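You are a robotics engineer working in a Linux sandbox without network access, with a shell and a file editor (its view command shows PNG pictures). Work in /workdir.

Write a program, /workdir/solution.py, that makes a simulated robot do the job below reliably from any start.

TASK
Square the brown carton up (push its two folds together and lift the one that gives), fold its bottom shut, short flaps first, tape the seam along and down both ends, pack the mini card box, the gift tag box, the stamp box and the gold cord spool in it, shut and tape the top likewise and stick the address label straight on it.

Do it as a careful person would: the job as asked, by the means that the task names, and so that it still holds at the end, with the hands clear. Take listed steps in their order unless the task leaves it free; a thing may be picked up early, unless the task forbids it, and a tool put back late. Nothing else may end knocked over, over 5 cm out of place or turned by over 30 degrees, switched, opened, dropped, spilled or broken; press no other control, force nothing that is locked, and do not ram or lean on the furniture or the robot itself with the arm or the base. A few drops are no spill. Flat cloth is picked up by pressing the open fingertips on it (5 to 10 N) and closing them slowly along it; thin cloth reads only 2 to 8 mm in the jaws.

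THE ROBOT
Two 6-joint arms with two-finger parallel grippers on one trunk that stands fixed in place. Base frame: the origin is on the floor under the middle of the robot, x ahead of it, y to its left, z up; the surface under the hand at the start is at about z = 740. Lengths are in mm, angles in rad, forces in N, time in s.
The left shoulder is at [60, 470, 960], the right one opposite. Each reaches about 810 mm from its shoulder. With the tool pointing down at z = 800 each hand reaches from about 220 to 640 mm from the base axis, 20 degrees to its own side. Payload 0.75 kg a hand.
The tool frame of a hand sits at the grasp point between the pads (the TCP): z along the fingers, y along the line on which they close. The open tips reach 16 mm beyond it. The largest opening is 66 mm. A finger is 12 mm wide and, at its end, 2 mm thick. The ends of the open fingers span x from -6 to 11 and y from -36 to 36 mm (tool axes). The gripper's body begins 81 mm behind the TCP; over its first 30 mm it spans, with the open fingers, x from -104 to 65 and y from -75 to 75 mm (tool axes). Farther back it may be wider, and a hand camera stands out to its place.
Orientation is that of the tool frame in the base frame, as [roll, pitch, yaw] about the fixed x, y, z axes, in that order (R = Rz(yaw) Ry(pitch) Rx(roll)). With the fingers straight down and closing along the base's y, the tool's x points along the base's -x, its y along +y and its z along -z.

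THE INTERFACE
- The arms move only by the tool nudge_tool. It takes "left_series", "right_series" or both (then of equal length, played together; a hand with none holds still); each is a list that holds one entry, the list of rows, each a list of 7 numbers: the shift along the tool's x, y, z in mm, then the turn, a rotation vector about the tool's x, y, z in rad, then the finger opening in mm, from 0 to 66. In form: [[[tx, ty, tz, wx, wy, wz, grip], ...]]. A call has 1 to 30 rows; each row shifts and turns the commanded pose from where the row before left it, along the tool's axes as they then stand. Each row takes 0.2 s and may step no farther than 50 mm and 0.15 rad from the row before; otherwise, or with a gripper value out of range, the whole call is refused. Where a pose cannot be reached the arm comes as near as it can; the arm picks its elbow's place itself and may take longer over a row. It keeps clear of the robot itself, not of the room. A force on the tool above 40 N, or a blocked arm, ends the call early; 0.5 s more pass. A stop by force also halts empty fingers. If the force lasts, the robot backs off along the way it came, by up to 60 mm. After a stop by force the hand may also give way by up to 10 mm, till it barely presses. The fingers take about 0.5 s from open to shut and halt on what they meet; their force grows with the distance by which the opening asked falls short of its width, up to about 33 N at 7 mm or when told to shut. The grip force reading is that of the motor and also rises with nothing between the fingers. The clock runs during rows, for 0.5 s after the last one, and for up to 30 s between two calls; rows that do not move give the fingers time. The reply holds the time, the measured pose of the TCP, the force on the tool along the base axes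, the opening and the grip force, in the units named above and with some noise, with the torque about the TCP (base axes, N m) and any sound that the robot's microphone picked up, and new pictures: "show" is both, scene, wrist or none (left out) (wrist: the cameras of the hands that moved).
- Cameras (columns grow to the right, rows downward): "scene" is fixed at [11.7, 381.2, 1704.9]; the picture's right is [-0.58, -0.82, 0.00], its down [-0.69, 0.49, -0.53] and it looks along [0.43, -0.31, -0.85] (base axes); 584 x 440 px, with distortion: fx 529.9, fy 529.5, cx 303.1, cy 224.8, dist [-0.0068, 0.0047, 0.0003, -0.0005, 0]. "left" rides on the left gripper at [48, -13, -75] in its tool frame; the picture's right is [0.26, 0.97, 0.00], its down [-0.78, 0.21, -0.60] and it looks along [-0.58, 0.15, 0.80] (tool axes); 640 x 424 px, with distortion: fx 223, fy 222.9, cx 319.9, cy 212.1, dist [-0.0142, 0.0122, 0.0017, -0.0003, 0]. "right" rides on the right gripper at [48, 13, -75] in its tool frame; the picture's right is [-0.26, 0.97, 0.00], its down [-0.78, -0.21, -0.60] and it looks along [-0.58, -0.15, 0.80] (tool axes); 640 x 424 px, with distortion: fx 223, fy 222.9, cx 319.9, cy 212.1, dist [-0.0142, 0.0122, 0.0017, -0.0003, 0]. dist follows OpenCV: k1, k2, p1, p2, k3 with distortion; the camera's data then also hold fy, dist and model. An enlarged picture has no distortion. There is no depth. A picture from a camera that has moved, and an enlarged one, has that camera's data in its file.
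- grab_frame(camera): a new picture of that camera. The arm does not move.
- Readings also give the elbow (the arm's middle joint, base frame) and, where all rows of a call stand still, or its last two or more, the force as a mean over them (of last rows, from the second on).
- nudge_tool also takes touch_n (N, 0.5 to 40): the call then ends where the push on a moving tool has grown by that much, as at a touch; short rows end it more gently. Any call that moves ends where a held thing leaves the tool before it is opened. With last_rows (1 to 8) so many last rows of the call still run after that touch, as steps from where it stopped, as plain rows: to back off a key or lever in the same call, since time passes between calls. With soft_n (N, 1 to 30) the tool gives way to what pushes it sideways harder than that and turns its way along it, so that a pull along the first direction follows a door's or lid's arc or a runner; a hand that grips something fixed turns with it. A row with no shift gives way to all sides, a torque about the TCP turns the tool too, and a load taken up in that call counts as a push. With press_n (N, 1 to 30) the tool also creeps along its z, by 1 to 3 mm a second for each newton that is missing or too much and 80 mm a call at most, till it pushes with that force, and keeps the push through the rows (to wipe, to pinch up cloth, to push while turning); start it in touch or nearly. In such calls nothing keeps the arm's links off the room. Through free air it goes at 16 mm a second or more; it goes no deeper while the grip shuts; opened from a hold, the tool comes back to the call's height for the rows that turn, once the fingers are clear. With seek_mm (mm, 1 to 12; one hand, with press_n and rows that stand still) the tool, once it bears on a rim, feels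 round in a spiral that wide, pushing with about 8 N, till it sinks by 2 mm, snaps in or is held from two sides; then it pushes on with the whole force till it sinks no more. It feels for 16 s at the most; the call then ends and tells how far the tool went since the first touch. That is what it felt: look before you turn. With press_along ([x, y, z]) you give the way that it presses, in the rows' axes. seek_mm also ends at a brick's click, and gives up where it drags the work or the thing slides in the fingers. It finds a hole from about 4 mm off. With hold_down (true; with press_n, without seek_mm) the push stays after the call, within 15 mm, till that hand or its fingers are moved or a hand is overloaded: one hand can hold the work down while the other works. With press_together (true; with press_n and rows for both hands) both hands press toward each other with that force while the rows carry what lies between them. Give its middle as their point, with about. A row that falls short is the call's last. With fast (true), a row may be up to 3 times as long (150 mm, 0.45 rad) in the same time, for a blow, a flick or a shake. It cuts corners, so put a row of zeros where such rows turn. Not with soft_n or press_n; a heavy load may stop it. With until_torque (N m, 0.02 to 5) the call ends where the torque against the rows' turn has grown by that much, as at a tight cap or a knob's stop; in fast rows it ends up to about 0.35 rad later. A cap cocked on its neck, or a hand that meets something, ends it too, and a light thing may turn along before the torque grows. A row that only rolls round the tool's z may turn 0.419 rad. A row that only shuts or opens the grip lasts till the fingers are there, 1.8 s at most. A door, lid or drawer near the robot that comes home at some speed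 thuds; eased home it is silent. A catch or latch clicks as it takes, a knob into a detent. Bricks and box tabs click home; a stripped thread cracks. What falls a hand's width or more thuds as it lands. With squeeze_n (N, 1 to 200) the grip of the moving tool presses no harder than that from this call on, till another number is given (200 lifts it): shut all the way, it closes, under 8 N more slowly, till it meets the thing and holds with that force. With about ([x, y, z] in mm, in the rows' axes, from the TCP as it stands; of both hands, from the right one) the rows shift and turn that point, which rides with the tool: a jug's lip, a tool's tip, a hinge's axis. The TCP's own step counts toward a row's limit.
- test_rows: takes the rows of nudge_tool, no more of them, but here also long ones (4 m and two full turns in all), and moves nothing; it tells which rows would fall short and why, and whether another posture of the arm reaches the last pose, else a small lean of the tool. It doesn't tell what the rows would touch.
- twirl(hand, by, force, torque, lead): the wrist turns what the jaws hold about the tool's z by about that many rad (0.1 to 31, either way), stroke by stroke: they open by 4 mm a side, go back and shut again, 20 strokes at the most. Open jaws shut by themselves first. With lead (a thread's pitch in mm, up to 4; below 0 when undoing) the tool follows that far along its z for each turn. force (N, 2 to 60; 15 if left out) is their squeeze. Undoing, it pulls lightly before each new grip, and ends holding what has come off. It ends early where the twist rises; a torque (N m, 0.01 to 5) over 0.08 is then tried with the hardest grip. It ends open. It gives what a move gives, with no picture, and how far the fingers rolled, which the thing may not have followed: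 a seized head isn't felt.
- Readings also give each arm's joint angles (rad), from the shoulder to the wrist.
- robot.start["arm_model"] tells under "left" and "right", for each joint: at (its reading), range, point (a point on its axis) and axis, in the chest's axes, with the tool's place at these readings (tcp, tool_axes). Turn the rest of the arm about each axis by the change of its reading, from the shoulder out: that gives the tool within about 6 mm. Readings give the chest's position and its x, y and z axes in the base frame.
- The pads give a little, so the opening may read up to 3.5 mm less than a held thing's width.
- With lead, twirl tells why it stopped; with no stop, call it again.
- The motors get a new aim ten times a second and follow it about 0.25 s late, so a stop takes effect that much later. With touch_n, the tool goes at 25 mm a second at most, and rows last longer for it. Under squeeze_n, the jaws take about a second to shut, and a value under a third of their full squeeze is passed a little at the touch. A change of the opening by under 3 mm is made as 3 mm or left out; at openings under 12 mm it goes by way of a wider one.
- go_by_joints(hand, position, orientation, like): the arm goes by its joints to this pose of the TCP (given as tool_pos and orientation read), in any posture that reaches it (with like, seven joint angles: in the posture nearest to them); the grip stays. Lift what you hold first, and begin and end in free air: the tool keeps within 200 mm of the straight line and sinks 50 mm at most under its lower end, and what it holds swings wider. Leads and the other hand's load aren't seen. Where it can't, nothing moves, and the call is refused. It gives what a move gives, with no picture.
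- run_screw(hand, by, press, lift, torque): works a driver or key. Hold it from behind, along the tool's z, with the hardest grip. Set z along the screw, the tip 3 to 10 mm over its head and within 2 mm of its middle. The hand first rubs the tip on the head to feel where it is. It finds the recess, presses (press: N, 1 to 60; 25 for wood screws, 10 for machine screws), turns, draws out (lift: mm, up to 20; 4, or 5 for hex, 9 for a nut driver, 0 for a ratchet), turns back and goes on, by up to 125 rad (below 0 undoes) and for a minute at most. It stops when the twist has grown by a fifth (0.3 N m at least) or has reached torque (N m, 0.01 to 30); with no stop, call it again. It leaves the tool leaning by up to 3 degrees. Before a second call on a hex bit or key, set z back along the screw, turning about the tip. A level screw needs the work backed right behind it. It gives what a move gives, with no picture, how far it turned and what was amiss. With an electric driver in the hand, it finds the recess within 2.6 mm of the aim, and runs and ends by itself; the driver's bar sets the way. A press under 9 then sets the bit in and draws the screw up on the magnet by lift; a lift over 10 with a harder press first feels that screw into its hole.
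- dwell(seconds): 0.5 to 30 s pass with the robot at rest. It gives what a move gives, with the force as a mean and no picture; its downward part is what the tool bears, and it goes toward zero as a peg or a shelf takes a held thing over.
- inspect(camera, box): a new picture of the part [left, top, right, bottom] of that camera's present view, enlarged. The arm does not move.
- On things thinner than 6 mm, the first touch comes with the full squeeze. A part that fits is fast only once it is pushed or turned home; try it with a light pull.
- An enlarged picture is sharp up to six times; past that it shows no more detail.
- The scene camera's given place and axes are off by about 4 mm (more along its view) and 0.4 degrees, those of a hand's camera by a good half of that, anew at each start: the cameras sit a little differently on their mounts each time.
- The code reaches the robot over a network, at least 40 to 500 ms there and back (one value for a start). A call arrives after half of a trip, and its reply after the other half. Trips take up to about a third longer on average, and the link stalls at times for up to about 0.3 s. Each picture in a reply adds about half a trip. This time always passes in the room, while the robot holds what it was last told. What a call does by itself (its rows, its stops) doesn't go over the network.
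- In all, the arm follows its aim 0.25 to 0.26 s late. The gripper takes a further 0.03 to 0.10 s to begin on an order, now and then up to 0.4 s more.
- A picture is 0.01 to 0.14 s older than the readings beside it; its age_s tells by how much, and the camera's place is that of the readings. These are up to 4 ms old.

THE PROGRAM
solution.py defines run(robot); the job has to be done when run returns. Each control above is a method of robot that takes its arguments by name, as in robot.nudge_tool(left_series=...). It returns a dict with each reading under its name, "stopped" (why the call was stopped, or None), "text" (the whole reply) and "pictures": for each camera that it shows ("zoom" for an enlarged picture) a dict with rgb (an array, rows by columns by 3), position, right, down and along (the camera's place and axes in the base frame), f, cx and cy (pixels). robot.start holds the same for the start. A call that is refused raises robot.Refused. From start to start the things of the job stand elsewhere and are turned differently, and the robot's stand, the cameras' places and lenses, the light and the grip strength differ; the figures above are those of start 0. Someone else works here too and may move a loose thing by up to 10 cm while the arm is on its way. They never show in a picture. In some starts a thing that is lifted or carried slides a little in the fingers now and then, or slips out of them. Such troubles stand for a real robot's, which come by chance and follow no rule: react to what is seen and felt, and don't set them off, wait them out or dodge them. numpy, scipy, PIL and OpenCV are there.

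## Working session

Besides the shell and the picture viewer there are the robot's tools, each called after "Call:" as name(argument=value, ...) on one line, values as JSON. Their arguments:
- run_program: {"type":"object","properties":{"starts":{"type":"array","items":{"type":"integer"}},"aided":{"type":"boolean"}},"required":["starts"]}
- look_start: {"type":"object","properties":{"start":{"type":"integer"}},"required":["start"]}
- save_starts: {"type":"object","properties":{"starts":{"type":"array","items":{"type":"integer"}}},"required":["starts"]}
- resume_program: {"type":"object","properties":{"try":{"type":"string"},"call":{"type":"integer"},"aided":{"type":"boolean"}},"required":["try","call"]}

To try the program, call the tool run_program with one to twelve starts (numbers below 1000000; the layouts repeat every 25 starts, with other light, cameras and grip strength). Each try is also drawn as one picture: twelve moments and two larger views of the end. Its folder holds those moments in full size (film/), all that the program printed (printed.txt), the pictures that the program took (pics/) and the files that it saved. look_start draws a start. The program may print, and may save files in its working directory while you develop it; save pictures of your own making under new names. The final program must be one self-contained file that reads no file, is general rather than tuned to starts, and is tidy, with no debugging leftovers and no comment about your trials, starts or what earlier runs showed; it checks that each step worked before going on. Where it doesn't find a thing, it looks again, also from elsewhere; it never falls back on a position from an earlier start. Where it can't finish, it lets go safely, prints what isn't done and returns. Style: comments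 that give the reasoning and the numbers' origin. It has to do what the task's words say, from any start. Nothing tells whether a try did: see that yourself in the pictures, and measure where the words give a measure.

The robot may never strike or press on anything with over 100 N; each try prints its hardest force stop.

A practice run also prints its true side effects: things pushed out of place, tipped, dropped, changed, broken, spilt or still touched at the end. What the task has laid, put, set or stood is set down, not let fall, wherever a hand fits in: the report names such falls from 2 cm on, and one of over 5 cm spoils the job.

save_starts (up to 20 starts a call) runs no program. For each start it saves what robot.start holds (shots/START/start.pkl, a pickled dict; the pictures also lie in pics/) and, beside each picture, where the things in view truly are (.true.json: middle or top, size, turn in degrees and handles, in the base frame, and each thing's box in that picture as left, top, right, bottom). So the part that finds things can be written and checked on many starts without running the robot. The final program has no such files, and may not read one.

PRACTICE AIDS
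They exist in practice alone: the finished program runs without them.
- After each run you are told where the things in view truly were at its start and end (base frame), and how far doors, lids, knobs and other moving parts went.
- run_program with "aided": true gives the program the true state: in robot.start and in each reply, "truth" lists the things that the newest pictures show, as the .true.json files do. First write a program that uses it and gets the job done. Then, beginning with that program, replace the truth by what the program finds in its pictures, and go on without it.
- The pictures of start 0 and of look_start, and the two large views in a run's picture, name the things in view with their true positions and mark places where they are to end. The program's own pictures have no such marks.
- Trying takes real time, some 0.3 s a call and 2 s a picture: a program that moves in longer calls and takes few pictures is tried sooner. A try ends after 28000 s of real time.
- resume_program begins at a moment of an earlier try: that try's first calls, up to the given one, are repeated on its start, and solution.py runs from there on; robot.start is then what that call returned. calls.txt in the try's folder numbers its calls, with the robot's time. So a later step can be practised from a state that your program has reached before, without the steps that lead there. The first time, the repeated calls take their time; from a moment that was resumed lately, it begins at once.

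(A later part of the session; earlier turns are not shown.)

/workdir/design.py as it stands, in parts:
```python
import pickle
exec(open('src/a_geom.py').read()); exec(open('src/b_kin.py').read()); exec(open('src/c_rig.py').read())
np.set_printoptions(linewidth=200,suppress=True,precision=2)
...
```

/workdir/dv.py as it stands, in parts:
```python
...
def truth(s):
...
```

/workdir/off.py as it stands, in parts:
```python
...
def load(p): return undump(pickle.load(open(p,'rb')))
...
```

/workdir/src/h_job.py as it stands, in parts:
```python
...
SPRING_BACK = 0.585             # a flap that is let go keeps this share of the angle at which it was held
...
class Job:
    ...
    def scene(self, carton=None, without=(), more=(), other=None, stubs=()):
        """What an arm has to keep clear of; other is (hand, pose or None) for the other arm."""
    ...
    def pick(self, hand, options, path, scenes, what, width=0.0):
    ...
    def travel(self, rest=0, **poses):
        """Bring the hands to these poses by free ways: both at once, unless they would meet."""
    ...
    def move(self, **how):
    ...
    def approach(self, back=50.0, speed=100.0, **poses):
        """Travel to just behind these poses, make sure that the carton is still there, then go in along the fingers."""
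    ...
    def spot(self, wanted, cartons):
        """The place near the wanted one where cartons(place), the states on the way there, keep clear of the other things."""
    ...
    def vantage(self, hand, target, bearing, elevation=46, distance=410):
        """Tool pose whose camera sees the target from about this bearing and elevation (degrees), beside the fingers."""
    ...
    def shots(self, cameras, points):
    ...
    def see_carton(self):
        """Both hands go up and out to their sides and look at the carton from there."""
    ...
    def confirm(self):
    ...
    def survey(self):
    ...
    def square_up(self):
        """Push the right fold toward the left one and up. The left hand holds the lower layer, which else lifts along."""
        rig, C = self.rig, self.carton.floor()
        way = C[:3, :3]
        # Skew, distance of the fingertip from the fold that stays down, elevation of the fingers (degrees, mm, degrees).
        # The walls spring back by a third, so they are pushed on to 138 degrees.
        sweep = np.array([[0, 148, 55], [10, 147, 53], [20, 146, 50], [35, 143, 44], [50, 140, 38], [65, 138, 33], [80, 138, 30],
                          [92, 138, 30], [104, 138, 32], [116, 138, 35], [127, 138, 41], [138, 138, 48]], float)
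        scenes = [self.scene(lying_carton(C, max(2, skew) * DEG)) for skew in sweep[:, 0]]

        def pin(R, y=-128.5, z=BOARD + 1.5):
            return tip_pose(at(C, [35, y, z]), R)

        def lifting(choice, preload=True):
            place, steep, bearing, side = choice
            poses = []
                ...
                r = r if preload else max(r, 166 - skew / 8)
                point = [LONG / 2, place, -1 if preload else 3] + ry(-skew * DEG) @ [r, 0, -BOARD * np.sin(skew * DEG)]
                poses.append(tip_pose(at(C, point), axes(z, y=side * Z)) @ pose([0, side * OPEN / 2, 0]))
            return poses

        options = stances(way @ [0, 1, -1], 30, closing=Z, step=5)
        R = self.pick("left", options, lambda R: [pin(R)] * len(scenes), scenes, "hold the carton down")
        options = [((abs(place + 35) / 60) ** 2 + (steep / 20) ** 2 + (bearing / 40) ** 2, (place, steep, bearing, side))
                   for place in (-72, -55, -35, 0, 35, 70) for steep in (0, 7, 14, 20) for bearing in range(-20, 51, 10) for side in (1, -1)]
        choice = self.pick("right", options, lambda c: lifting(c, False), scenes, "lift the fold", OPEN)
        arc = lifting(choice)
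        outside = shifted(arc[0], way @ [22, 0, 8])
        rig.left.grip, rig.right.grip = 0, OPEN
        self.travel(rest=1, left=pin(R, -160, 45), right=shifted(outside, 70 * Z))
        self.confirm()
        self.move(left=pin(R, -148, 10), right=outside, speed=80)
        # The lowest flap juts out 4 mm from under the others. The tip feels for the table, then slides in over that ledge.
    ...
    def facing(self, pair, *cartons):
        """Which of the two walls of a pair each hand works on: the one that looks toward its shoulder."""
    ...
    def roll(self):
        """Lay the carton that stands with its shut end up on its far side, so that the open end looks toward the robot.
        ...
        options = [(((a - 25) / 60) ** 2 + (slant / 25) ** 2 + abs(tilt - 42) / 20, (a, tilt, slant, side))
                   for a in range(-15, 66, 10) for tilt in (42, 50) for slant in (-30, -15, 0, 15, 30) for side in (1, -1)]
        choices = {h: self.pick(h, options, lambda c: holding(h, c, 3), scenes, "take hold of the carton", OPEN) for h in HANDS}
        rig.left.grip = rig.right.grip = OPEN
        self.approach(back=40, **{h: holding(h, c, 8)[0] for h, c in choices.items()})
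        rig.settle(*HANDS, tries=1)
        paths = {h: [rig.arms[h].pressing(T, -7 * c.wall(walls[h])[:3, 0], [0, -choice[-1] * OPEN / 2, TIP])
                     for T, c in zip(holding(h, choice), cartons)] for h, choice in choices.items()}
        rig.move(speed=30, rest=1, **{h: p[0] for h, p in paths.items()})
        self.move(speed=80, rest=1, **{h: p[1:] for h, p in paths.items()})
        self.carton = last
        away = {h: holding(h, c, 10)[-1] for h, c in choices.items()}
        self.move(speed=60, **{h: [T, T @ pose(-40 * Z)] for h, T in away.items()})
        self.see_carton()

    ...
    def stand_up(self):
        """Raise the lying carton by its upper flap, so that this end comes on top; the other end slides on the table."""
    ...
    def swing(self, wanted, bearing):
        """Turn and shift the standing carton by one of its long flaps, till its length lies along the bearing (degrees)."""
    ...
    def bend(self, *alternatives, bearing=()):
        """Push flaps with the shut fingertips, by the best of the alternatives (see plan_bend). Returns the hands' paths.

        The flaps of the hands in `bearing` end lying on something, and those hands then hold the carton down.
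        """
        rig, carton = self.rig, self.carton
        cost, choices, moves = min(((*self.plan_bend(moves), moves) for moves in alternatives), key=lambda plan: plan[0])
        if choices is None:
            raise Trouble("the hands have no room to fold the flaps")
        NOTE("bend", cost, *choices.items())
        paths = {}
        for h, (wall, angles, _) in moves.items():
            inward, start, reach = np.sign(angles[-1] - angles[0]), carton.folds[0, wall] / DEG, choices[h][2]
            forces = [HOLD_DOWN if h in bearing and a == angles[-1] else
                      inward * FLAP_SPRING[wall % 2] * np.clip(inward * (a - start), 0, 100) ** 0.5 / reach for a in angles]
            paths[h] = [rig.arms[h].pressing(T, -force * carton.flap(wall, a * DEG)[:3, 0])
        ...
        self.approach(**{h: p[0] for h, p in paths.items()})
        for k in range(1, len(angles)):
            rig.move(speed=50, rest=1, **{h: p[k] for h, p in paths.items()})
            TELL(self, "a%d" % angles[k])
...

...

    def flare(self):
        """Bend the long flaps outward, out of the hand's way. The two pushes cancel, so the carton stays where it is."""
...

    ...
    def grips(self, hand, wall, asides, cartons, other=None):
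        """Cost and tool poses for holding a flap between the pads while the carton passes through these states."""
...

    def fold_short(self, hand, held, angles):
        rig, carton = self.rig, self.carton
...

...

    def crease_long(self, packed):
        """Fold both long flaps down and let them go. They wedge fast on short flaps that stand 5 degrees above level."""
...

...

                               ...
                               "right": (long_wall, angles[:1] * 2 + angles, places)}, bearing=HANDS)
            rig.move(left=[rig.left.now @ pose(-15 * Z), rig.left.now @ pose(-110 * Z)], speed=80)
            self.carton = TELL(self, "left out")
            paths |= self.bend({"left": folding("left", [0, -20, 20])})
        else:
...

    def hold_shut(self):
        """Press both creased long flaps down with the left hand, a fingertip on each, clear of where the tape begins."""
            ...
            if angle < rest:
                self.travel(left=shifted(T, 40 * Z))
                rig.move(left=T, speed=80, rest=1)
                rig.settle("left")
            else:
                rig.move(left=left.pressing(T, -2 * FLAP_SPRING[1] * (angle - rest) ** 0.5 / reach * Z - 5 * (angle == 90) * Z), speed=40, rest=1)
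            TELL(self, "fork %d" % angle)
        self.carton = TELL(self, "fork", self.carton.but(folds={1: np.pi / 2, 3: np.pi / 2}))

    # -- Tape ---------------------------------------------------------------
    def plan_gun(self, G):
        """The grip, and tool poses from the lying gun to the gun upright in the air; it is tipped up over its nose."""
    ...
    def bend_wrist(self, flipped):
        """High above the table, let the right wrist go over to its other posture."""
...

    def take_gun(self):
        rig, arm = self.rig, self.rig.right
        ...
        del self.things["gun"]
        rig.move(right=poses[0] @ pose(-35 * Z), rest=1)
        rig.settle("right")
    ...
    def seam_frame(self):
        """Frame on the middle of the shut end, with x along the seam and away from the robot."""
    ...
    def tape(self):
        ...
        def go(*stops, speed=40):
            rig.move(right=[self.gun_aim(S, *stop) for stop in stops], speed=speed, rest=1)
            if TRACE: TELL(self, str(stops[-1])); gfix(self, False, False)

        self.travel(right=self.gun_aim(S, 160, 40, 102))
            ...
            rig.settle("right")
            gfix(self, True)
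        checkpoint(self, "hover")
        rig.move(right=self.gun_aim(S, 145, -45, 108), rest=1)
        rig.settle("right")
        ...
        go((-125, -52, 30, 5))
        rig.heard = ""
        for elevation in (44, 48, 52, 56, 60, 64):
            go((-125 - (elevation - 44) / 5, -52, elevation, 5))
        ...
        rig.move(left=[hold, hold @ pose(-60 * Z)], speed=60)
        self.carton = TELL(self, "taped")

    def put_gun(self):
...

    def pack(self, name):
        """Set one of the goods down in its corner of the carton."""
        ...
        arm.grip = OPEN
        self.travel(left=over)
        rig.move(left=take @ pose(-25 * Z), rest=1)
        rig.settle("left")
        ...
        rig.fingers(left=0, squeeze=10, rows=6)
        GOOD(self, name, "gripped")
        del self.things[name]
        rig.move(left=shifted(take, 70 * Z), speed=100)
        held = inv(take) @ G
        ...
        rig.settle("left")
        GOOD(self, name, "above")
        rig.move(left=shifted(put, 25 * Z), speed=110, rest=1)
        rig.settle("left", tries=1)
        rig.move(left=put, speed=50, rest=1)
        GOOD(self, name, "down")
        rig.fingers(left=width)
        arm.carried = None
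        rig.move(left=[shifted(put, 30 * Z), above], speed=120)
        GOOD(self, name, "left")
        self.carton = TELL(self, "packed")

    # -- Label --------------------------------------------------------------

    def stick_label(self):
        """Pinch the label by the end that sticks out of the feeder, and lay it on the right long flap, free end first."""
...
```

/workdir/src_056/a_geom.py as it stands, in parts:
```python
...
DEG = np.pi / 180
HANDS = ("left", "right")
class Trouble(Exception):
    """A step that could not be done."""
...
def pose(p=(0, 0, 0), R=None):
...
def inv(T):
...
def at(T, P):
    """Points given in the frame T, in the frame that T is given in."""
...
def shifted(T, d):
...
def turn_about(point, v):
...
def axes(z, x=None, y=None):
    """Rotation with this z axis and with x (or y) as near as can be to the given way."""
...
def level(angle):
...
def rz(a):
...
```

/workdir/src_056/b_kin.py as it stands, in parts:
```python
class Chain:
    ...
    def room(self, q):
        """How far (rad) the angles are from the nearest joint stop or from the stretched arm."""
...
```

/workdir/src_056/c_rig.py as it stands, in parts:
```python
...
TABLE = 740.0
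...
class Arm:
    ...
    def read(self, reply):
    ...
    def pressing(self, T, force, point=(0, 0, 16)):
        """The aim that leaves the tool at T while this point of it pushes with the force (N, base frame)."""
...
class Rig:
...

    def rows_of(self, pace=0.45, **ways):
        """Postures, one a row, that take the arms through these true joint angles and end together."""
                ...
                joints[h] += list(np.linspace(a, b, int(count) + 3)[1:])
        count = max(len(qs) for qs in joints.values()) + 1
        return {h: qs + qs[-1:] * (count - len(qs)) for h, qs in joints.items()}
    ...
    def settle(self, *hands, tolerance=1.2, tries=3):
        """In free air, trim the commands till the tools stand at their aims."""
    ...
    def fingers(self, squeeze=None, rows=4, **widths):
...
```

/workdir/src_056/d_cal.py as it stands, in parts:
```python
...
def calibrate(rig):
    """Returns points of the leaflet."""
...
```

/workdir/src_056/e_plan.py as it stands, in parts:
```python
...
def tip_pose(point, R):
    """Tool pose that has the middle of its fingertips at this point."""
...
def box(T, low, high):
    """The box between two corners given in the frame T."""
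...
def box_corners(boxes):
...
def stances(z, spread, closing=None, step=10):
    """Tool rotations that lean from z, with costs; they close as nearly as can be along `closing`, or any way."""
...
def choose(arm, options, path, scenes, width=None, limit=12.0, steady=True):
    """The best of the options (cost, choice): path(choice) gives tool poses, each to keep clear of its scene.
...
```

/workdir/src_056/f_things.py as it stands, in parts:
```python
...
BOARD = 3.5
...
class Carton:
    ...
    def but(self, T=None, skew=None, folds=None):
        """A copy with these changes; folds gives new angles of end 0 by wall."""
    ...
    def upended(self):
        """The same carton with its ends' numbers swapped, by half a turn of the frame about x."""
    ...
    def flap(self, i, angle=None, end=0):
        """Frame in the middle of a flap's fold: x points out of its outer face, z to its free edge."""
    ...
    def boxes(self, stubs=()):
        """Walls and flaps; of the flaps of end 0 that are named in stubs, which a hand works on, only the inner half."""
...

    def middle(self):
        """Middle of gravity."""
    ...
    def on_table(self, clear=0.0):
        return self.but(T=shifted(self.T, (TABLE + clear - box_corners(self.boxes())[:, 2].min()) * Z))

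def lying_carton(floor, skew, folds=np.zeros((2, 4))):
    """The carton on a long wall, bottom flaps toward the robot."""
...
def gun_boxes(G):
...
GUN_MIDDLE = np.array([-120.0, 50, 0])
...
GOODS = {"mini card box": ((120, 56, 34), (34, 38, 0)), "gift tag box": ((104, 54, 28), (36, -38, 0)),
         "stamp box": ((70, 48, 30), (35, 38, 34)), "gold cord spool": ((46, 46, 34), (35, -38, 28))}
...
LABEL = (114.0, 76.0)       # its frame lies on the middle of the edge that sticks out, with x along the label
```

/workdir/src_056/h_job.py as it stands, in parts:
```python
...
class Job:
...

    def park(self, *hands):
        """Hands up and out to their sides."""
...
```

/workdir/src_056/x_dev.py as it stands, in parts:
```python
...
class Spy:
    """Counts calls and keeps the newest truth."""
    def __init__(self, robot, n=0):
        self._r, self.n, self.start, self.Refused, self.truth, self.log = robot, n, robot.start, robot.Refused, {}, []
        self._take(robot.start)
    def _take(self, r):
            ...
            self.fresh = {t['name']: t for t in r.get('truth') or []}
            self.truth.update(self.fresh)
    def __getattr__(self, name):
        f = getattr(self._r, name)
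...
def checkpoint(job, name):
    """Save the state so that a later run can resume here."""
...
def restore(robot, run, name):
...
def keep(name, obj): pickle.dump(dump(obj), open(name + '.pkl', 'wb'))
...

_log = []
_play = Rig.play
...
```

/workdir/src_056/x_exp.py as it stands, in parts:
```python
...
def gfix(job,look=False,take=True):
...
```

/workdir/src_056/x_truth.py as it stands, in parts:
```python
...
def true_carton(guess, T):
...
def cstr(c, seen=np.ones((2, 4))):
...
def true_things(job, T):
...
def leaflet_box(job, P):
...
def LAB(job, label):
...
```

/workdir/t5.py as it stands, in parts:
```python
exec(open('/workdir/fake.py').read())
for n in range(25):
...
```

```bash
cd /workdir && python3 - <<'E'
s=open('src/h_job.py').read()
def rep(a,b,n=1):
    global s
    assert s.count(a)>=1,a
    s=s.replace(a,b) if n==0 else s.replace(a,b,n)
def swap(a,b,new):
    global s
    i=s.index(a); j=s.index(b,i) if b else len(s); s=s[:i]+new+s[j:]
rep("        rig.move(speed=30, rest=1, **{h: p[0] for h, p in paths.items()})\n","        self.move(speed=30, rest=1, **{h: p[0] for h, p in paths.items()})\n")
swap('''        for k in range(1, len(angles)):
            rig.move(speed=50''','    def flare','''        self.move(speed=45, rest=20, **{h: p[1:] for h, p in paths.items()})
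        self.carton = carton.but(folds={wall: angles[-1] * DEG for wall, angles, _ in moves.values()})
        TELL(self, "held")
        return paths

    def let_go(self, paths, walls):
        """Let bent flaps spring back, which they do by about four tenths."""
        self.move(speed=70, **{h: [p[-3], shifted(p[-3] @ pose(-25 * Z), 45 * Z)] for h, p in paths.items()})
        self.carton = self.carton.but(folds={wall: SPRING_BACK * self.carton.folds[0, wall] for wall in walls})
        self.see_carton()

''')
swap('    def fold_short','    def crease_long','''    def fold_short(self, hand):
        """Crease a short bottom flap. The open tube shears more easily than a flap bends, so the other hand holds the far
        long flap near their common corner. The flap is pushed on down into the tube, so that it stays level when let go."""
        rig, carton = self.rig, self.carton
        holder, wall, held = HANDS[hand == "left"], self.facing(0)[hand], 1 if carton.T[0, 1] > 0 else 3
        angles = [-10, 15, 35, 60, 90, 110, 125, 140, 152]
        W = carton.wall(wall)[:3, :3]
        corner = 1 if held == (wall + 1) % 4 else -1
        hold = self.grips(holder, held, [((80 - a) / 100, corner * a) for a in (40, 60, 80)], [carton])[1]
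        if hold is None:
            raise Trouble("the %s hand has no room to hold the carton" % holder)
        hold = hold[0]
        scenes = [self.scene(carton.but(folds={wall: a * DEG}), other=(holder, hold)) for a in angles]

        def pushing(choice):
            lean, last, twist, aside = choice
            poses = []
            for a in angles:
                z = W @ [-np.tan(np.interp(a, [0, angles[-1]], [32, last]) * DEG), corner * np.tan(lean * DEG), -1]
                point = [BOARD / 2 + 2, corner * np.interp(a, [30, 80], [63, aside]), 66]
                poses.append(tip_pose(at(carton.flap(wall, a * DEG), point), axes(z, y=rz(twist * DEG) @ W[:, 0])))
            return poses

        options = [(abs(lean - 25) / 30 + (last + 5) / 30 + (50 - aside) / 30, (lean, last, twist + half, aside)) for lean in (5, 15, 25, 35)
                   for last in (-5, 2, 10) for twist in (-30, -15, 0, 15, 30) for half in (0, 180) for aside in (50, 40, 25)]
        poses = pushing(self.pick(hand, options, pushing, scenes, "fold a short flap"))
        rig.arms[holder].grip, rig.arms[hand].grip = 36, 0
        self.approach(back=45, **{holder: hold, hand: poses[0]})
        rig.settle(holder, tries=1)
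        rig.fingers(squeeze=20, rows=6, **{holder: 0})
        forces = [-np.interp(a, [0, 15, 135], [0, 4.5, 8]) * carton.flap(wall, a * DEG)[:3, 0] for a in angles]
        self.move(speed=40, rest=25, **{hand: [rig.arms[hand].pressing(T, force) for T, force in zip(poses, forces)][1:],
                                        holder: [rig.arms[holder].pressing(hold, -force * [1, 1, 0]) for force in forces][1:]})
        self.carton = carton.but(folds={wall: SPRING_BACK * angles[-1] * DEG})
        TELL(self, "creased")
        self.move(speed=80, rest=1, **{hand: [poses[-4], poses[-4] @ pose(-100 * Z)], holder: hold})
        rig.fingers(**{holder: 36})
        self.move(speed=80, **{holder: hold @ pose(-45 * Z)})
        self.see_carton()

    def crease_bottom(self):
        """Both short flaps; first the one at the wider corner, since at a narrow one it jams on the held flap."""
        held = self.carton.wall(1 if self.carton.T[0, 1] > 0 else 3)[:3, 0]
        for hand in sorted(HANDS, key=lambda h: -self.carton.wall(self.facing(0)[h])[:3, 0] @ held):
            self.fold_short(hand)

''')
rep('''            rig.move(left=[rig.left.now @ pose(-15 * Z), rig.left.now @ pose(-110 * Z)], speed=80)
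            self.carton = TELL(self, "left out")
''','''            self.move(left=[rig.left.now @ pose(-15 * Z), rig.left.now @ pose(-110 * Z)], speed=80)
            self.carton = self.carton.but(folds={wall: np.pi / 2})
''')
rep('''                self.travel(left=shifted(T, 40 * Z))
                rig.move(left=T, speed=80, rest=1)
''','''                self.travel(rest=1, left=shifted(T, 40 * Z))
                self.confirm()
                self.move(left=T, speed=80, rest=1)
''')
rep("                rig.move(left=left.pressing(T, -2","                self.move(left=left.pressing(T, -2")
rep('''            TELL(self, "fork %d" % angle)
        self.carton = TELL(self, "fork", self.carton.but(folds={1: np.pi / 2, 3: np.pi / 2}))
''','''        self.carton = self.carton.but(folds=dict.fromkeys(range(4), np.pi / 2))
        self.carton = SEE_CARTON(self, "held shut", self.shots(HANDS + ("scene",), self.carton.outline()), self.carton)
''')
swap('    def take_gun','        rig.move(right=poses[0] @ pose(-35','''    def see_gun(self):
        self.travel(rest=2, right=self.vantage("right", at(self.G, GUN_MIDDLE), -150, 62, 340))
        SEE_GUN(self, "gun", self.shots(("right", "scene"), box_corners(gun_boxes(self.G))))

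    def take_gun(self):
        rig, arm = self.rig, self.rig.right
        arm.grip = 44
        if not arm.flipped:
            self.bend_wrist(True)
        self.travel(rest=2, right=self.plan_gun(self.G)[1][0] @ pose(-90 * Z))
        SEE_GUN(self, "gun near", self.shots(["right"], box_corners(gun_boxes(self.G))))
        self.grip, poses = self.plan_gun(self.G)
        self.gun_way = [T @ inv(self.grip) for T in poses]
        self.travel(right=poses[0] @ pose(-90 * Z))
        del self.things["gun"]
''')
rep('''            if TRACE: TELL(self, str(stops[-1])); gfix(self, False, False)
''','''            if TRACE: TELL(self, str(stops[-1])); gfix(self, False, False)
''')
rep('''            gfix(self, True)
        checkpoint(self, "hover")
''','''            SEE_HELD(self, "held gun", self.shots(HANDS + ("scene",), box_corners(gun_boxes(rig.right.now @ inv(self.grip))[:2])))
''')
rep('''        self.carton = TELL(self, "taped")
''','''        NOTE("heard", rig.heard)
''')
rep('''        rig.heard = ""
        for elevation in (44''','''        NOTE("heard", rig.heard)
        rig.heard = ""
        for elevation in (44''')
rep('''    def pack(self, name):''','''    def see_goods(self):
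        points = box_corners([b for name in self.goods for b in self.things[name]])
        self.travel(rest=2, left=self.vantage("left", points.mean(0), 160, 62, 340))
        SEE_GOODS(self, "goods", self.shots(("left", "scene"), points))

    def pack(self, name):''')
rep('''        self.travel(left=over)
        rig.move(left=take @ pose(-25 * Z), rest=1)''','''        self.travel(rest=2, left=over)
        SEE_GOODS(self, "good near " + name, self.shots(["left"], box_corners(self.things[name])))
        rig.move(left=take @ pose(-25 * Z), rest=1)''')
rep('''        GOOD(self, name, "gripped")
        del self.things[name]
''','''        del self.things[name], self.goods[name]
''')
rep('''        GOOD(self, name, "above")
''','''        SEE_PACKED(self, "above " + name, self.shots(HANDS, None))
''')
rep('''        GOOD(self, name, "down")
''','')
rep('''        rig.move(left=[shifted(put, 30 * Z), above], speed=120)
        GOOD(self, name, "left")
        self.carton = TELL(self, "packed")
''','''        rig.move(left=[shifted(put, 30 * Z), above], speed=120, rest=2)
        SEE_PACKED(self, "packed " + name, self.shots(HANDS, self.carton.outline()))
        GOOD(self, name, "left")
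''')
swap('    def stick_label',None,'''    def see_label(self):
        points = at(self.label, [[x, y, 0] for x in (-20, 140) for y in (-65, 65)])
        self.travel(rest=2, right=self.vantage("right", points.mean(0), 180, 55, 280))
        SEE_LABEL(self, "label", self.shots(("right", "scene"), points))

    def stick_label(self):
        """Pinch the label by the end that sticks out of the feeder, and lay it on the right long flap, free end first."""
        rig, left, right, S = self.rig, self.rig.left, self.rig.right, self.seam_frame()
        pinch = np.array([13.0, 0, 0])
        free = LABEL[0] - pinch[0]

        def holding(frame, pitch, slant, side):
            return frame @ turn_about(pinch, pitch * DEG * Y) @ tip_pose(pinch, axes(level(slant * DEG), y=side * Z))

        def place(slant):
            """Frame of the label on the carton; it points the way that has the hand come from the right."""
            return S @ pose([0, -LABEL[1] / 2 - 2, 0], rz(np.pi * (slant < 0))) @ pose(-LABEL[0] / 2 * X)

        def hanging(pitch):
            return (pitch + 16 * np.cos(pitch * DEG)) * DEG

        def laying(choice):
            """The hand goes round the label's free end, which stays put. It ends 16 mm up, with the label curving down to
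            the flap in an arc, and 4 mm of slack."""
            _, pitch, slant, side = choice
            p = pitch * DEG
            flat = free - 16 * (p - np.sin(p)) / (1 - np.cos(p)) - 4
            arc = np.linspace([free, hanging(pitch)], [np.hypot(flat, 16), np.arctan2(16, flat)], 4)
            return [holding(place(slant) @ pose([free - r * np.cos(a), 0, r * np.sin(a) + up]), pitch, slant, side)
                    for (r, a), up in zip([arc[0], *arc], (30, 0, 0, 0, 0))]

        def taking(choice):
            pitch, _, slant, side = choice
            return [holding(self.label @ pose(d), pitch, slant, side) for d in ([-25, -25 * np.tan(slant * DEG / 2), 0], [0, 0, 0], [12, 0, 50], [15, 0, 140])]

        options = [((pitch / 35) ** 2 + lay / 30 + abs(abs(slant) - 45) / 40, (pitch, lay, slant, side)) for pitch in (15, 22, 30, 38, 46, 54)
                   for lay in (30, 38, 46) for slant in (-60, -45, -30, -15, 15, 30, 45, 60) for side in (1, -1)]
        cost, choice = choose(right, options, lambda c: taking(c) + laying(c), self.scene(), 8.0, steady=False)
        if choice is None:
            raise Trouble("the right hand has no room to take the label")
        NOTE("label", cost, choice); WHY(right, taking(choice) + laying(choice), self.scene(), 8.0)
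        before, take, *lifted = taking(choice)
        right.grip = 18
        self.approach(back=20, right=before)
        rig.settle("right")
        SEE_LABEL(self, "label near", self.shots(["right"], at(self.label, [[x, y, 0] for x in (-20, 120) for y in (-50, 50)])))
        self.move(right=take, speed=30, rest=1)
        rig.fingers(right=0, squeeze=15, rows=6)
        self.move(right=lifted, speed=50, rest=1)
        sheet = inv(lifted[-1]) @ shifted(self.label, self.label[:3, :3] @ [15, 0, 140]) @ turn_about(pinch, hanging(choice[0]) * Y)
        right.carried = np.array([[*at(sheet, [x, y, 0]), 12, 8] for x in (60, 105) for y in (-30, 30)])
        over, *down = laying(choice)
        self.travel(right=shifted(over, 20 * Z))
        right.carried = None
        self.move(right=over, speed=50, rest=2)
        rig.settle("right")
        SEE_PACKED(self, "label over", self.shots(HANDS, np.vstack([self.carton.outline(), over[:3, 3]])))
        self.move(right=down, speed=25, rest=1)
        LAB(self, "down")
        L = place(choice[2])

        def dabbing(R, spots):
            return [tip_pose(at(L, [x, 0, 0]), R) for x in spots]

        def dab(spots):
            """Wiping would drag the carton along, so the two fingertips press spot after spot."""
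            self.move(left=[P for T in dabbing(R, spots) for P in (shifted(T, 7 * Z), *[left.pressing(T, -7 * Z)] * 2, shifted(T, 7 * Z))], speed=70)

        options = [(cost, R) for cost, R in stances(-Z, 30, closing=L[:3, 1]) if abs(R[2, 1]) < 0.02]
        R = self.pick("left", options, lambda R: dabbing(R, (106, 76)), self.scene(without=["carton"], other=("right", None)), "press the label", 56.0)
        left.grip = 56
        self.travel(left=shifted(dabbing(R, [106])[0], 40 * Z))
        dab([106, 91])
        self.move(left=[shifted(dabbing(R, [76])[0], 7 * Z), left.pressing(dabbing(R, [76])[0], -7 * Z)], speed=70, rest=1)
        rig.fingers(right=8)
        self.move(right=[shifted(down[-1], L[:3, :3] @ d) for d in ([-25, 0, 2], [-45, 0, 15])], speed=30, rest=1)
        LAB(self, "pulled")
        self.move(right=right.aim @ pose(-60 * Z))
        self.travel(right=self.vantage("right", self.carton.middle(), -112))
        self.move(left=shifted(dabbing(R, [76])[0], 7 * Z), speed=70)
        dab(np.linspace(62, 6, 5))
        rig.fingers(left=18)
        dab(np.linspace(6, 106, 8))
        self.move(left=shifted(left.aim, 40 * Z))
        LAB(self, "done")
        self.see_carton()

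    # -- The whole job ------------------------------------------------------

    def seal(self, packed):
        self.swing((420, -10), -35)
        self.crease_long(packed)
        checkpoint(self, "long%d" % packed)
        self.see_gun()
        self.hold_shut()
        self.take_gun()
        self.tape()
        self.put_gun()
        self.bend_wrist(False)
        self.see_carton()

    def turn_over(self):
        self.carton = self.carton.upended()
        self.roll()
        self.stand_up()

    def fill(self):
        self.swing((395, 50), -90)
        self.flare()
        for name in GOODS:
            self.see_goods()
            self.pack(name)

    def steps(self):
        return [("survey", self.survey), ("room", self.make_room), ("square", self.square_up), ("up", self.stand_up),
                ("swung", lambda: self.swing((400, 0), -90)), ("short", self.crease_bottom), ("bottom", lambda: self.seal(False)),
                ("over", self.turn_over), ("filled", self.fill), ("creased", self.crease_top), ("top", lambda: self.seal(True)),
                ("label", lambda: (self.see_label(), self.stick_label()))]
''')
rep('''    def park(self, *hands):''','''    def park(self, *hands):''') if '    def park(self' in s else None
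open('src/h_job.py','w').write(s)

s=open('src/c_rig.py').read()
rep("def rows_of(self, pace=0.45, **ways):","def rows_of(self, rest=0, pace=0.45, **ways):")
rep("count = max(len(qs) for qs in joints.values()) + 1","count = max(len(qs) for qs in joints.values()) + 1 + rest")
open('src/c_rig.py','w').write(s)
s=open('src/f_things.py').read()
rep('''    def middle(self):''','''    def outline(self):
        return box_corners(self.boxes())

    def middle(self):''')
rep("box_corners(self.boxes())[:, 2].min()","self.outline()[:, 2].min()")
open('src/f_things.py','w').write(s)
E
cat >> src/x_truth.py <<'E'

def RECORD(job, kind, views, **more):
    rig = job.rig; T = dict(rig.robot.since)
    keep('see_%03d' % rig.robot.n, dict(kind=kind, views=views, truth=T, job=job, **more)); return T
def SEE_CARTON(job, kind, views, guess):
    T = RECORD(job, kind, views, guess=guess)
    c, seen, cost = true_carton(guess, T)
    if kind != 'confirm': print('%s [%d] %s' % (kind, job.rig.robot.n, re.sub(r'\.(?=[ \]])', '', re.sub(' +', ' ', cstr(c, seen)))) + (' cost %.0f' % cost if cost > 12 else ''), 'off %.0f' % np.linalg.norm(c.outline() - guess.outline(), axis=1).max())
    return c
def _note_moves(job, T):
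    for n, t in T.items():
        was = job.__dict__.setdefault('seen_at', {}).get(n)
        if 'carton' not in n and 'centre' in t:
            if was is not None and np.linalg.norm(np.array(t['centre']) - was) > 8: print('   MOVED', n, was, t['centre'])
            job.seen_at[n] = t['centre']
def SEE_ALL(job, views):
    rig = job.rig; T = RECORD(job, 'survey', views); T = rig.robot.truth
    print('   missing', [n for n in ['brown carton', 'goods tray', 'label feeder', 'shirt basket', 'red tape gun', 'address label', *GOODS] if n not in T])
    true_things(job, T); _note_moves(job, T); job.see_carton()
def SEE_GUN(job, kind, views):
    T = RECORD(job, kind, views); T = {n: T[n] for n in T if n == 'red tape gun'}; true_things(job, T); _note_moves(job, T)
def SEE_GOODS(job, kind, views):
    T = RECORD(job, kind, views); T = {n: T[n] for n in T if n in job.goods}; true_things(job, T); _note_moves(job, T)
def SEE_LABEL(job, kind, views):
    T = RECORD(job, kind, views); T = {n: T[n] for n in T if n in ('address label', 'label feeder')}; true_things(job, T); _note_moves(job, T)
def SEE_PACKED(job, kind, views): RECORD(job, kind, views)
def SEE_HELD(job, kind, views):
    job.rig.robot.fresh = RECORD(job, kind, views); gfix(job)
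TRACE = False
E
python3 - <<'E'
s=open('/workdir/src/x_dev.py').read()
s=s.replace("""            self.truth.update(self.fresh)
""","""            self.truth.update(self.fresh); self.since.update(self.fresh)
        else: self.since = {}
""").replace("        self._take(robot.start)","        self.since = {}; self._take(robot.start)")
i=s.index('_log = []'); s=s[:i]
open('/workdir/src/x_dev.py','w').write(s)
E
cat > src/x_main.py <<'E'
RESUME = None
STOP = None
def run(robot):
    if RESUME: job = restore(robot, *RESUME); job.rig.heard = ''
    else:
        job = Job(Spy(robot)); leaflet_box(job, calibrate(job.rig)); checkpoint(job, 'cal')
    steps = job.steps(); names = ['cal'] + [n for n, _ in steps]
    try:
        for name, step in steps[names.index(RESUME[1]) if RESUME else 0:]:
            step(); checkpoint(job, name)
            if name == STOP: break
    except Trouble as e: print('TROUBLE', e)
E
cat > fake.py <<'E'
# a stand-in robot without physics: arms go exactly where told. For checking plans offline.
exec(open('/workdir/off.py').read())
class FakeRig(Rig):
    def call(self, control, **kw): return {'stopped': None, 'text': ''}
    def jump(self, h, q): a = self.arms[h]; a.aim_q = q; a.read_q = q - a.offset; return True
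    def look(self, *a, **k): self.pics = getattr(self, 'pics', 0) + 1
    def play(self, joints, **o):
        n = len(next(iter(joints.values()))); self.rows = getattr(self, 'rows', 0) + n + 4 * int(np.ceil(n / 30))
        for h, qs in joints.items():
            a = self.arms[h]
            for q in qs:
                if a.chain.room(q) < 0.02: print('  !! limit', h, np.round(q / DEG)); break
            for p, q in zip([a.aim_q] + list(qs), qs):
                if np.abs(p - q).max() > 0.3: print('  !! jump', h, np.round(p / DEG), np.round(q / DEG)); break
            a.aim_q = qs[-1]; a.read_q = qs[-1] - a.offset
        return True
def fakejob(n):
    start = pickle.load(open('/workdir/shots/%d/start.pkl' % n, 'rb'))
    class R: pass
    r = R(); r.start = start; job = Job(r); job.rig.__class__ = FakeRig
    T = {}
    for f in glob.glob('/workdir/shots/%d/pics/000_*.true.json' % n):
        for t in json.load(open(f))['things']: T[t['name']] = t
    if 'brown carton' not in T or 'goods tray' not in T: return None
    c = T['brown carton']
    T.setdefault('red tape gun', dict(centre=[c['centre'][0] + 15, c['centre'][1] - 365, 0], yaw=0))
    if 'address label' in T: l = T['address label']; T.setdefault('label feeder', dict(centre=[l['centre'][0] + 25, l['centre'][1] - 5, 0], yaw=l['yaw'], size=[120, 118, 75]))
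    true_things(job, T); job.truth = T
    job.things['leaflet'] = [box(pose([max(770, c['centre'][0] + 340), 0, 873], axes([-0.9, 0, 0.42], y=Z)), [-300, -150, -5], [300, 150, 5])]
    return job
def TELL(job, label, guess=None, look=True): return guess or job.carton
def SEE_CARTON(job, kind, views, guess): return guess
def _no(*a, **k): pass
GOOD = LAB = SEE_ALL = SEE_GUN = SEE_GOODS = SEE_LABEL = SEE_PACKED = SEE_HELD = checkpoint = _no
E
cat > t1.py <<'E'
exec(open('/workdir/fake.py').read())
_N=NOTE
quiet='q' in sys.argv
if quiet:
    WHY=_no
    def NOTE(*a):
        c=[v for v in a if isinstance(v,float)]
        if a[0] in('pick','bend','pack','label','slide') and c and c[0]>3.2: print('  ',*[v for v in a if isinstance(v,str)],'%.1f'%c[0])
for n in [int(a) for a in sys.argv[1:] if a.isdigit()]:
    job=fakejob(n)
    if job is None: continue
    t=_time.time(); print('=====',n)
    for name,step in job.steps():
        t1=_time.time()
        try: step()
        except Trouble as e: print('  TROUBLE in',name,e); break
        except (KeyError,AttributeError) as e: print('  missing',name,repr(e)); break
        if not quiet: print('--',name,'%.1f'%(_time.time()-t1),np.round(job.carton.T[:3,3]))
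    print('   t %.1f rows %d pics %d'%(_time.time()-t,job.rig.rows,job.rig.pics))
E
python3 t1.py 10 2>&1 | cut -c1-190
```

```text
===== 10
   pick look left 0.04 (135,65,0)
   pick look right 0.09 (-135,65,0)
-- survey 0.0 [498. -40. 746.]
   room [498.  40.] -90.00 0.55 -> [495.  60.] -90.00 0.00
   slide 0.23 (left,z[ 0.  0. -1.] y[0. 1. 0.]) (right,z[ 0.  0. -1.] y[0. 1. 0.])
   pick look left 0.11 (112,46,0)
   pick look right 0.12 (-112,46,0)
-- room 0.3 [495. -20. 746.]
   pick hold the carton down left 0.14 z[ 0.71  0.   -0.71] y[0.71 0.   0.71]
   pick lift the fold right 0.61 (-55,0,0,1)
   floor -6.00 0.00
   down [  35. -122.  -11.]
   pick look left 0.15 (112,46,0)
   pick look right 0.07 (-112,46,0)
-- square 0.4 [495.  60. 824.]
   grip left 1 2.44 (20,-30,1)
   grip right 1 12.00 None
  !! jump left [-57.   9. 118. 119.  26. -54.] [-55.   7. 114. 101.  20. -37.]
   pick look left 0.07 (112,46,0)
   pick look right 0.02 (-112,46,0)
-- up 1.3 [435.  60. 870.]
   swing [400   0]
   grip left 1 1.00 (0,-40,-1)
   grip left 3 0.31 (0,10,1)
   grip right 1 3.24 (-40,50,1)
   grip right 3 0.60 (0,-30,1)
   pick look left 0.17 (112,46,0)
   pick look right 0.02 (-112,46,0)
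-- swung 0.3 [400.   0. 870.]
   grip right 1 0.53 (-80,30,-1)
   pick fold a short flap left 4.74 (25,2,30,40)
       #0 short 3 ball[ 6 -4 0] at[453 129 996] strain 0.0[-36 11 97 -18 37 -54]
       #6 short 1 ball[ -98 -9 -108] at[ 472 108 1028] strain 0.0[-53 31 80 21 50 -91]
       #7 short 10 ball[ -98 -9 -108] at[ 471 113 1017] strain 0.0[-53 32 82 23 50 -93]
       #8 short 11 ball[ -98 -9 -108] at[ 470 119 1011] strain 0.0[-53 32 83 24 51 -94]
   pick look left 0.12 (112,46,0)
   pick look right 0.06 (-112,46,0)
   grip left 1 0.53 (80,-30,1)
   pick fold a short flap right 4.74 (25,2,150,40)
       #0 short 3 ball[6 4 0] at[ 453 -129 996] strain 0.0[36 11 97 17 37 54]
       #6 short 1 ball[ -98 9 -108] at[ 472 -108 1028] strain 0.0[ 53 31 80 -21 50 91]
       #7 short 10 ball[ -98 9 -108] at[ 471 -113 1017] strain 0.0[ 53 32 81 -23 50 93]
       #8 short 11 ball[ -98 9 -108] at[ 470 -119 1011] strain 0.0[ 53 32 83 -24 51 94]
   pick look left 0.06 (112,46,0)
   pick look right 0.12 (-112,46,0)
-- short 0.8 [400.   0. 870.]
   swing [420 -10]
   grip left 1 1.27 (0,-40,1)
   grip left 3 0.94 (0,30,-1)
   grip right 1 12.00 None
   grip right 3 0.34 (0,-10,1)
   pick look left 0.01 (112,46,0)
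   pick look right 0.11 (-112,46,0)
   bend 0.72 (left,(z[-0.18 -0.7  -0.69] y[ 0.71  0.4  -0.58],0,64,-0.00)) (right,(z[ 0.38  0.55 -0.74] y[-0.91  0.36 -0.2 ],0,64,0.00))
   pick look left 0.06 (112,46,0)
   pick look right 0.05 (-112,46,0)
   pick look right 0.04 (-150,62,0)
   pick take up the tape gun right 2.91 (0,9,45,-15)
   pick take up the tape gun right 2.85 (0,9,45,-15)
   pick hold the carton left 0.24 z[-0.27 -0.69 -0.67] y[-0.12  0.72 -0.69]
   heard 
   heard 
   pick look left 0.11 (112,46,0)
   pick look right 0.05 (-112,46,0)
-- bottom 1.1 [420. -10. 870.]
   pick take hold of the carton left 1.26 (45,42,0,-1)
   pick take hold of the carton right 0.57 (35,42,0,1)
  !! jump left [ -65.    7.  104.   38.   31. -114.] [-60.   6. 105.  20.  26. -94.]
   pick look left 0.08 (112,46,0)
   pick look right 0.10 (-112,46,0)
   grip left 1 2.92 (40,-30,1)
   grip right 1 2.43 (-20,30,-1)
  !! jump right [  59.   19.  106. -106.   23.   45.] [ 57.  18. 103. -88.  19.  28.]
   pick look left 0.02 (112,46,0)
   pick look right 0.08 (-112,46,0)
-- over 1.2 [435. -10. 792.]
   swing [395  50]
   grip left 1 1.25 (20,-40,-1)
   grip left 3 0.25 (0,10,-1)
   grip right 1 1.16 (-20,40,1)
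   grip right 3 0.32 (0,-10,-1)
   pick look left 0.07 (112,46,0)
   pick look right 0.02 (-112,46,0)
   bend 5.42 (right,(z[ 0.39  0.47 -0.79] y[-0.89 -0.04 -0.46],0,64,0)) (left,(z[ 0.24 -0.15 -0.96] y[ 0.4  -0.89  0.24],0,52,0))
   pick look left 0.09 (112,46,0)
   pick look right 0.07 (-112,46,0)
   pick look left 0.05 (160,62,0)
   pack mini card box 1.05 (180,-14,0,14)
   pick look left 0.11 (160,62,0)
   pack gift tag box 1.95 (0,0,8,14)
       #6 short 3 ball[-15 -46 -50] at[332 62 840] strain 0.0[-50 51 64 -5 80 43]
   pick look left 0.14 (160,62,0)
   pack stamp box 0.83 (180,0,8,14)
   pick look left 0.12 (160,62,0)
   pack gold cord spool 1.23 (120,0,8,14)
       #2 short -80 ball[ -5 -33 7] at[332 79 979] strain 0.5[-50 43 42 -6 111 40]
       #6 short 1 ball[ -98 9 -132] at[403 -33 928] strain 0.0[-50 49 62 -5 85 43]
-- filled 2.2 [395.  50. 792.]
   bend 2.33 (left,(z[-0.11 -0.49 -0.86] y[ 0.56  0.69 -0.46],0,64,0)) (right,(z[ 0.16  0.51 -0.84] y[0.57 0.65 0.5 ],50,64,0))
   pick look left 0.06 (112,46,0)
   pick look right 0.17 (-112,46,0)
-- creased 2.1 [395.  50. 792.]
   swing [420 -10]
   grip left 1 2.56 (0,-50,1)
   grip left 3 12.00 None
   grip right 1 12.00 None
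   grip right 3 0.60 (0,0,1)
   pick look left 0.02 (112,46,0)
   pick look right 0.07 (-112,46,0)
   bend 1.71 (right,(z[ 0.23  0.75 -0.62] y[-0.06  0.65  0.76],0,64,0.00)) (left,(z[ 0.21 -0.05 -0.98] y[ 0.57 -0.8   0.16],0,64,-38.00))
   bend 0.40 (left,(z[-0.25 -0.67 -0.7 ] y[ 0.96 -0.06 -0.28],0,64,-0.00))
   pick look left 0.08 (112,46,0)
   pick look right 0.08 (-112,46,0)
   pick look right 0.04 (-150,62,0)
   pick take up the tape gun right 2.91 (0,9,45,-15)
   pick take up the tape gun right 2.85 (0,9,45,-15)
   pick hold the carton left 0.28 z[-0.27 -0.69 -0.67] y[-0.58  0.68 -0.46]
   heard 
   heard 
   pick look left 0.13 (112,46,0)
   pick look right 0.05 (-112,46,0)
-- top 2.6 [420. -10. 792.]
   pick look right 0.07 (180,55,0)
   label 2.41 (22,30,-45,1)
   pick press the label left 0.27 z[ 0.13 -0.12 -0.98] y[ 0.58  0.82 -0.02]
   pick look right 0.08 (-112,46,0)
  !! limit left [-57.  69.  11.   3.  90. -21.]
  !! jump left [-57.  58.  33.   3.  80. -22.] [-57.  69.  11.   3.  90. -21.]
  !! limit left [-56.  69.  11.   2.  90. -21.]
  !! limit left [-56.  69.  11.   2.  90. -21.]
  !! jump left [-57.  69.  11.   3.  90. -21.] [-57.  57.  34.   3.  79. -23.]
   pick look left 0.12 (112,46,0)
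   pick look right 0.00 (-112,46,0)
-- label 1.0 [420. -10. 792.]
   t 13.4 rows 3827 pics 152
```

```bash
cd /workdir && python3 - <<'E'
s=open('src/h_job.py').read()
def rep(a,b,n=1):
    global s
    assert s.count(a)>=1,a
    s=s.replace(a,b) if n==0 else s.replace(a,b,n)
def swap(a,b,new):
    global s
    i=s.index(a); j=s.index(b,i) if b else len(s); s=s[:i]+new+s[j:]
rep("[-10, 15, 35, 60, 90, 110, 125, 140, 152]","[-14, 15, 35, 60, 90, 110, 125, 137, 147]")
rep("for twist in (-30, -15, 0, 15, 30) for half in (0, 180) for aside in (50, 40, 25)]","for twist in range(-60, 61, 15) for half in (0, 180) for aside in (50, 40, 25)]")
rep("self.carton = carton.but(folds={wall: SPRING_BACK * angles[-1] * DEG})","self.carton = carton.but(folds={wall: np.pi / 2})")
swap('''        def dab(spots):''','''    # -- The whole job''','''        def dab(arm, R, spots):
            """Wiping would drag the carton along, so the two fingertips press spot after spot."""
            self.move(speed=70, **{arm.name: [P for T in dabbing(R, spots) for P in (
                shifted(T, 7 * Z), arm.pressing(T, -6 * Z), arm.pressing(T, -8 * Z), shifted(T, 7 * Z))]})

        options = [(cost, R) for cost, R in stances(-Z, 30, closing=L[:3, 1]) if abs(R[2, 1]) < 0.02]
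        R = self.pick("left", options, lambda R: dabbing(R, (106, 76)), self.scene(without=["carton"], other=("right", None)), "press the label", 56.0)
        left.grip = 56
        self.travel(left=shifted(dabbing(R, [106])[0], 40 * Z))
        dab(left, R, [106, 91])
        hold, = dabbing(R, [76])
        self.move(left=[shifted(hold, 7 * Z), left.pressing(hold, -7 * Z)], speed=70, rest=1)
        rig.fingers(right=8)
        self.move(right=[shifted(down[-1], L[:3, :3] @ d) for d in ([-25, 0, 2], [-45, 0, 15])], speed=30, rest=1)
        LAB(self, "pulled")
        self.move(right=right.aim @ pose(-40 * Z), left=shifted(hold, 60 * Z))
        self.travel(left=self.vantage("left", self.carton.middle(), 112))
        R = self.pick("right", options, lambda R: dabbing(R, (106, 6)), self.scene(without=["carton"]), "press the label", 56.0)
        right.grip = 56
        self.travel(right=shifted(dabbing(R, [76])[0], 30 * Z))
        dab(right, R, np.linspace(76, 6, 6))
        rig.fingers(right=18)
        dab(right, R, np.linspace(6, 106, 8))
        self.move(right=shifted(right.aim, 40 * Z))
        LAB(self, "done")
        self.see_carton()

''')
open('src/h_job.py','w').write(s)
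s=open('fake.py').read()
rep("    if 'address label' in T: l","    T.setdefault('address label', dict(centre=[400, c['centre'][1] - 560, 815], yaw=-90))\n    if 'address label' in T: l")
open('fake.py','w').write(s)
E
(python3 t1.py q 0 1 3 4 5 6 7 8 9 10 11 > /tmp/a.txt 2>&1 &  python3 t1.py q 12 13 14 15 16 17 18 19 20 21 22 23 > /tmp/b.txt 2>&1; wait); cat /tmp/a.txt /tmp/b.txt | grep -v '!! jump' | cut -c1-110 | tr '\n' ';' | sed 's/;=====/\n/g; s/  */ /g'
```

```text
===== 0; TROUBLE in square the right hand has no room to lift the fold; t 0.8 rows 96 pics 8
 1; TROUBLE in square the right hand has no room to lift the fold; t 0.8 rows 95 pics 8
 3; bend 5.4; t 13.4 rows 3886 pics 152
 4; TROUBLE in square the right hand has no room to lift the fold; t 0.8 rows 95 pics 8
 5; bend 5.4; t 13.1 rows 3800 pics 152
 6; TROUBLE in square the right hand has no room to lift the fold; t 0.8 rows 91 pics 8
 7; TROUBLE in square the right hand has no room to lift the fold; t 0.8 rows 87 pics 8
 8; pick lift the fold right 4.7; bend 5.4; label 7.8; t 13.2 rows 3905 pics 152
 9; bend 5.4; t 13.3 rows 3820 pics 152
 10; bend 5.4; t 13.7 rows 3863 pics 152
 11; bend 5.4; TROUBLE in label the left hand has no room to press the label; t 12.8 rows 3618 pics 149
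 12; pick lift the fold right 5.4; bend 5.4; t 14.5 rows 3854 pics 152
 13; TROUBLE in square the right hand has no room to lift the fold; t 0.8 rows 92 pics 8
 14; bend 5.1; TROUBLE in label the left hand has no room to press the label; t 14.5 rows 3588 pics 149
 15; TROUBLE in square the right hand has no room to lift the fold; t 0.8 rows 89 pics 8
 16; bend 5.4; TROUBLE in label the left hand has no room to press the label; t 13.2 rows 3611 pics 149
 17; TROUBLE in square the right hand has no room to lift the fold; t 0.7 rows 18 pics 3
 18; bend 5.4; t 14.0 rows 3893 pics 152
 19; TROUBLE in square the right hand has no room to lift the fold; t 0.8 rows 86 pics 8
 20; bend 5.4; label 3.9; t 13.9 rows 3867 pics 152
 21; bend 5.4; label 6.0; t 14.3 rows 3849 pics 152
 22; TROUBLE in square the right hand has no room to lift the fold; t 0.8 rows 88 pics 8
 23; TROUBLE in square the right hand has no room to lift the fold; t 0.8 rows 86 pics 8;
```

```bash
cd /workdir && python3 - <<'E'
s=open('src/h_job.py').read()
def rep(a,b,n=1):
    global s
    assert s.count(a)>=1,a
    s=s.replace(a,b) if n==0 else s.replace(a,b,n)
rep("[92, 138, 30], [104, 138, 32], [116, 138, 35], [127, 138, 41], [138, 138, 48]]","[92, 136, 30], [104, 134, 30], [116, 132, 30], [127, 130, 30], [138, 128, 30]]")
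rep("for place in (-72, -55, -35, 0, 35, 70) for steep in (0, 7, 14, 20) for bearing in range(-20, 51, 10)","for place in (-72, -55, -35, 0, 35, 70) for steep in (0, 7, 14, 20) for bearing in range(-30, 51, 10)")
open('src/h_job.py','w').write(s)
E
cat > t2.py <<'E'
exec(open('/workdir/fake.py').read())
WHY=_no; got=[]
def NOTE(*a):
    if a[0]=='pick' and a[1]!='look': got.append(a[3])
job=fakejob(10); job.survey()
for k in list(job.things):
    if k not in('table','stand'): del job.things[k]
q0={h:a.aim_q for h,a in job.rig.arms.items()}
class Stop(Exception): pass
def tr(*a,**k): raise Stop
job.travel=tr
for yaw in (-110,-100,-90,-80,-70):
    print('yaw',yaw)
    for x in (420,445,470,495,520):
        s=''
        for y in (-40,20,80,120,150,180,210):
            got.clear(); job.carton=lying_carton(pose([x,y,TABLE],rz(yaw*DEG)),2*DEG)
            try: job.square_up()
            except (Stop,Trouble): pass
            s+=' %9s'%'/'.join('%.1f'%g for g in got)
        print(x,s)
E
python3 t2.py
```

```text
yaw -110
420    4.2/0.5   3.8/0.5   3.7/0.7   4.1/0.8   4.8/0.8   4.9/1.5       5.5
445    1.9/0.5   1.8/0.5   1.7/0.7   1.7/0.7   1.8/1.1   2.5/1.7       2.7
470    0.2/0.5   0.2/0.5   0.2/0.6   0.2/0.8   0.2/1.0       0.2       0.2
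495    0.1/0.4   0.2/0.5   0.2/0.5   0.2/0.8   0.2/1.4       0.2       0.2
520    0.1/0.4   0.2/0.5   0.2/0.6   0.2/1.1   0.2/2.1       0.2       0.2
yaw -100
420    5.3/0.5   5.3/0.4   5.3/0.5   5.3/0.5   5.3/0.6   5.3/0.9   5.3/1.8
445    2.6/0.4   2.3/0.4   2.3/0.4   2.4/0.5   2.4/0.6   2.4/1.0       2.4
470    0.7/0.4   0.7/0.4   0.7/0.4   0.7/0.5   0.7/0.7   0.7/1.5       0.8
495    0.2/0.4   0.1/0.4   0.2/0.4   0.2/0.6   0.2/1.0   0.2/2.1       0.2
520    0.2/0.4   0.1/0.4   0.2/0.4   0.2/0.8   0.2/1.3       0.2       0.2
yaw -90
420    7.3/0.4   6.1/0.4   6.1/0.4   6.1/0.4   6.1/0.4   6.1/0.7   6.1/1.2
445    3.3/0.4   2.7/0.4   2.7/0.4   2.7/0.4   2.7/0.5   2.7/0.8   2.8/1.7
470    1.2/0.4   0.9/0.4   0.9/0.4   0.9/0.5   0.9/0.7   0.9/1.2   0.9/2.4
495    0.5/0.3   0.2/0.3   0.1/0.4   0.1/0.5   0.2/0.8   0.2/1.6       0.2
520    0.6/0.3   0.2/0.3   0.1/0.4   0.1/0.7   0.2/1.2   0.2/2.4       0.2
yaw -80
420    6.6/0.3   5.7/0.3   4.3/0.3   3.9/0.3   3.8/0.4   3.8/0.6   3.8/1.1
445    3.8/0.3   2.2/0.3   1.4/0.3   1.0/0.4   1.0/0.5   1.0/0.9   1.0/1.4
470    1.2/0.3   0.4/0.3   0.1/0.3   0.1/0.4   0.1/0.7   0.1/1.1   0.2/1.9
495    1.1/0.3   0.4/0.3   0.1/0.4   0.1/0.6   0.1/0.9   0.1/1.4   0.1/3.0
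520    1.3/0.3   0.4/0.3   0.2/0.5   0.1/0.8   0.1/1.2   0.1/1.9       0.1
yaw -70
420    8.0/0.3   4.0/0.3   2.8/0.3   2.1/0.4   2.0/0.5   1.9/0.7   1.9/1.1
445    5.4/0.3   2.3/0.3   0.7/0.3   0.4/0.4   0.3/0.6   0.2/0.9   0.2/1.5
470    3.7/0.3   1.1/0.3   0.3/0.4   0.1/0.5   0.1/0.8   0.1/1.2   0.1/1.8
495    3.9/0.3   1.0/0.3   0.3/0.5   0.2/0.7   0.1/1.0   0.1/1.5   0.1/2.5
520    4.3/0.4   1.2/0.5   0.4/0.6   0.2/0.9   0.1/1.4   0.1/2.0   0.1/4.6
```

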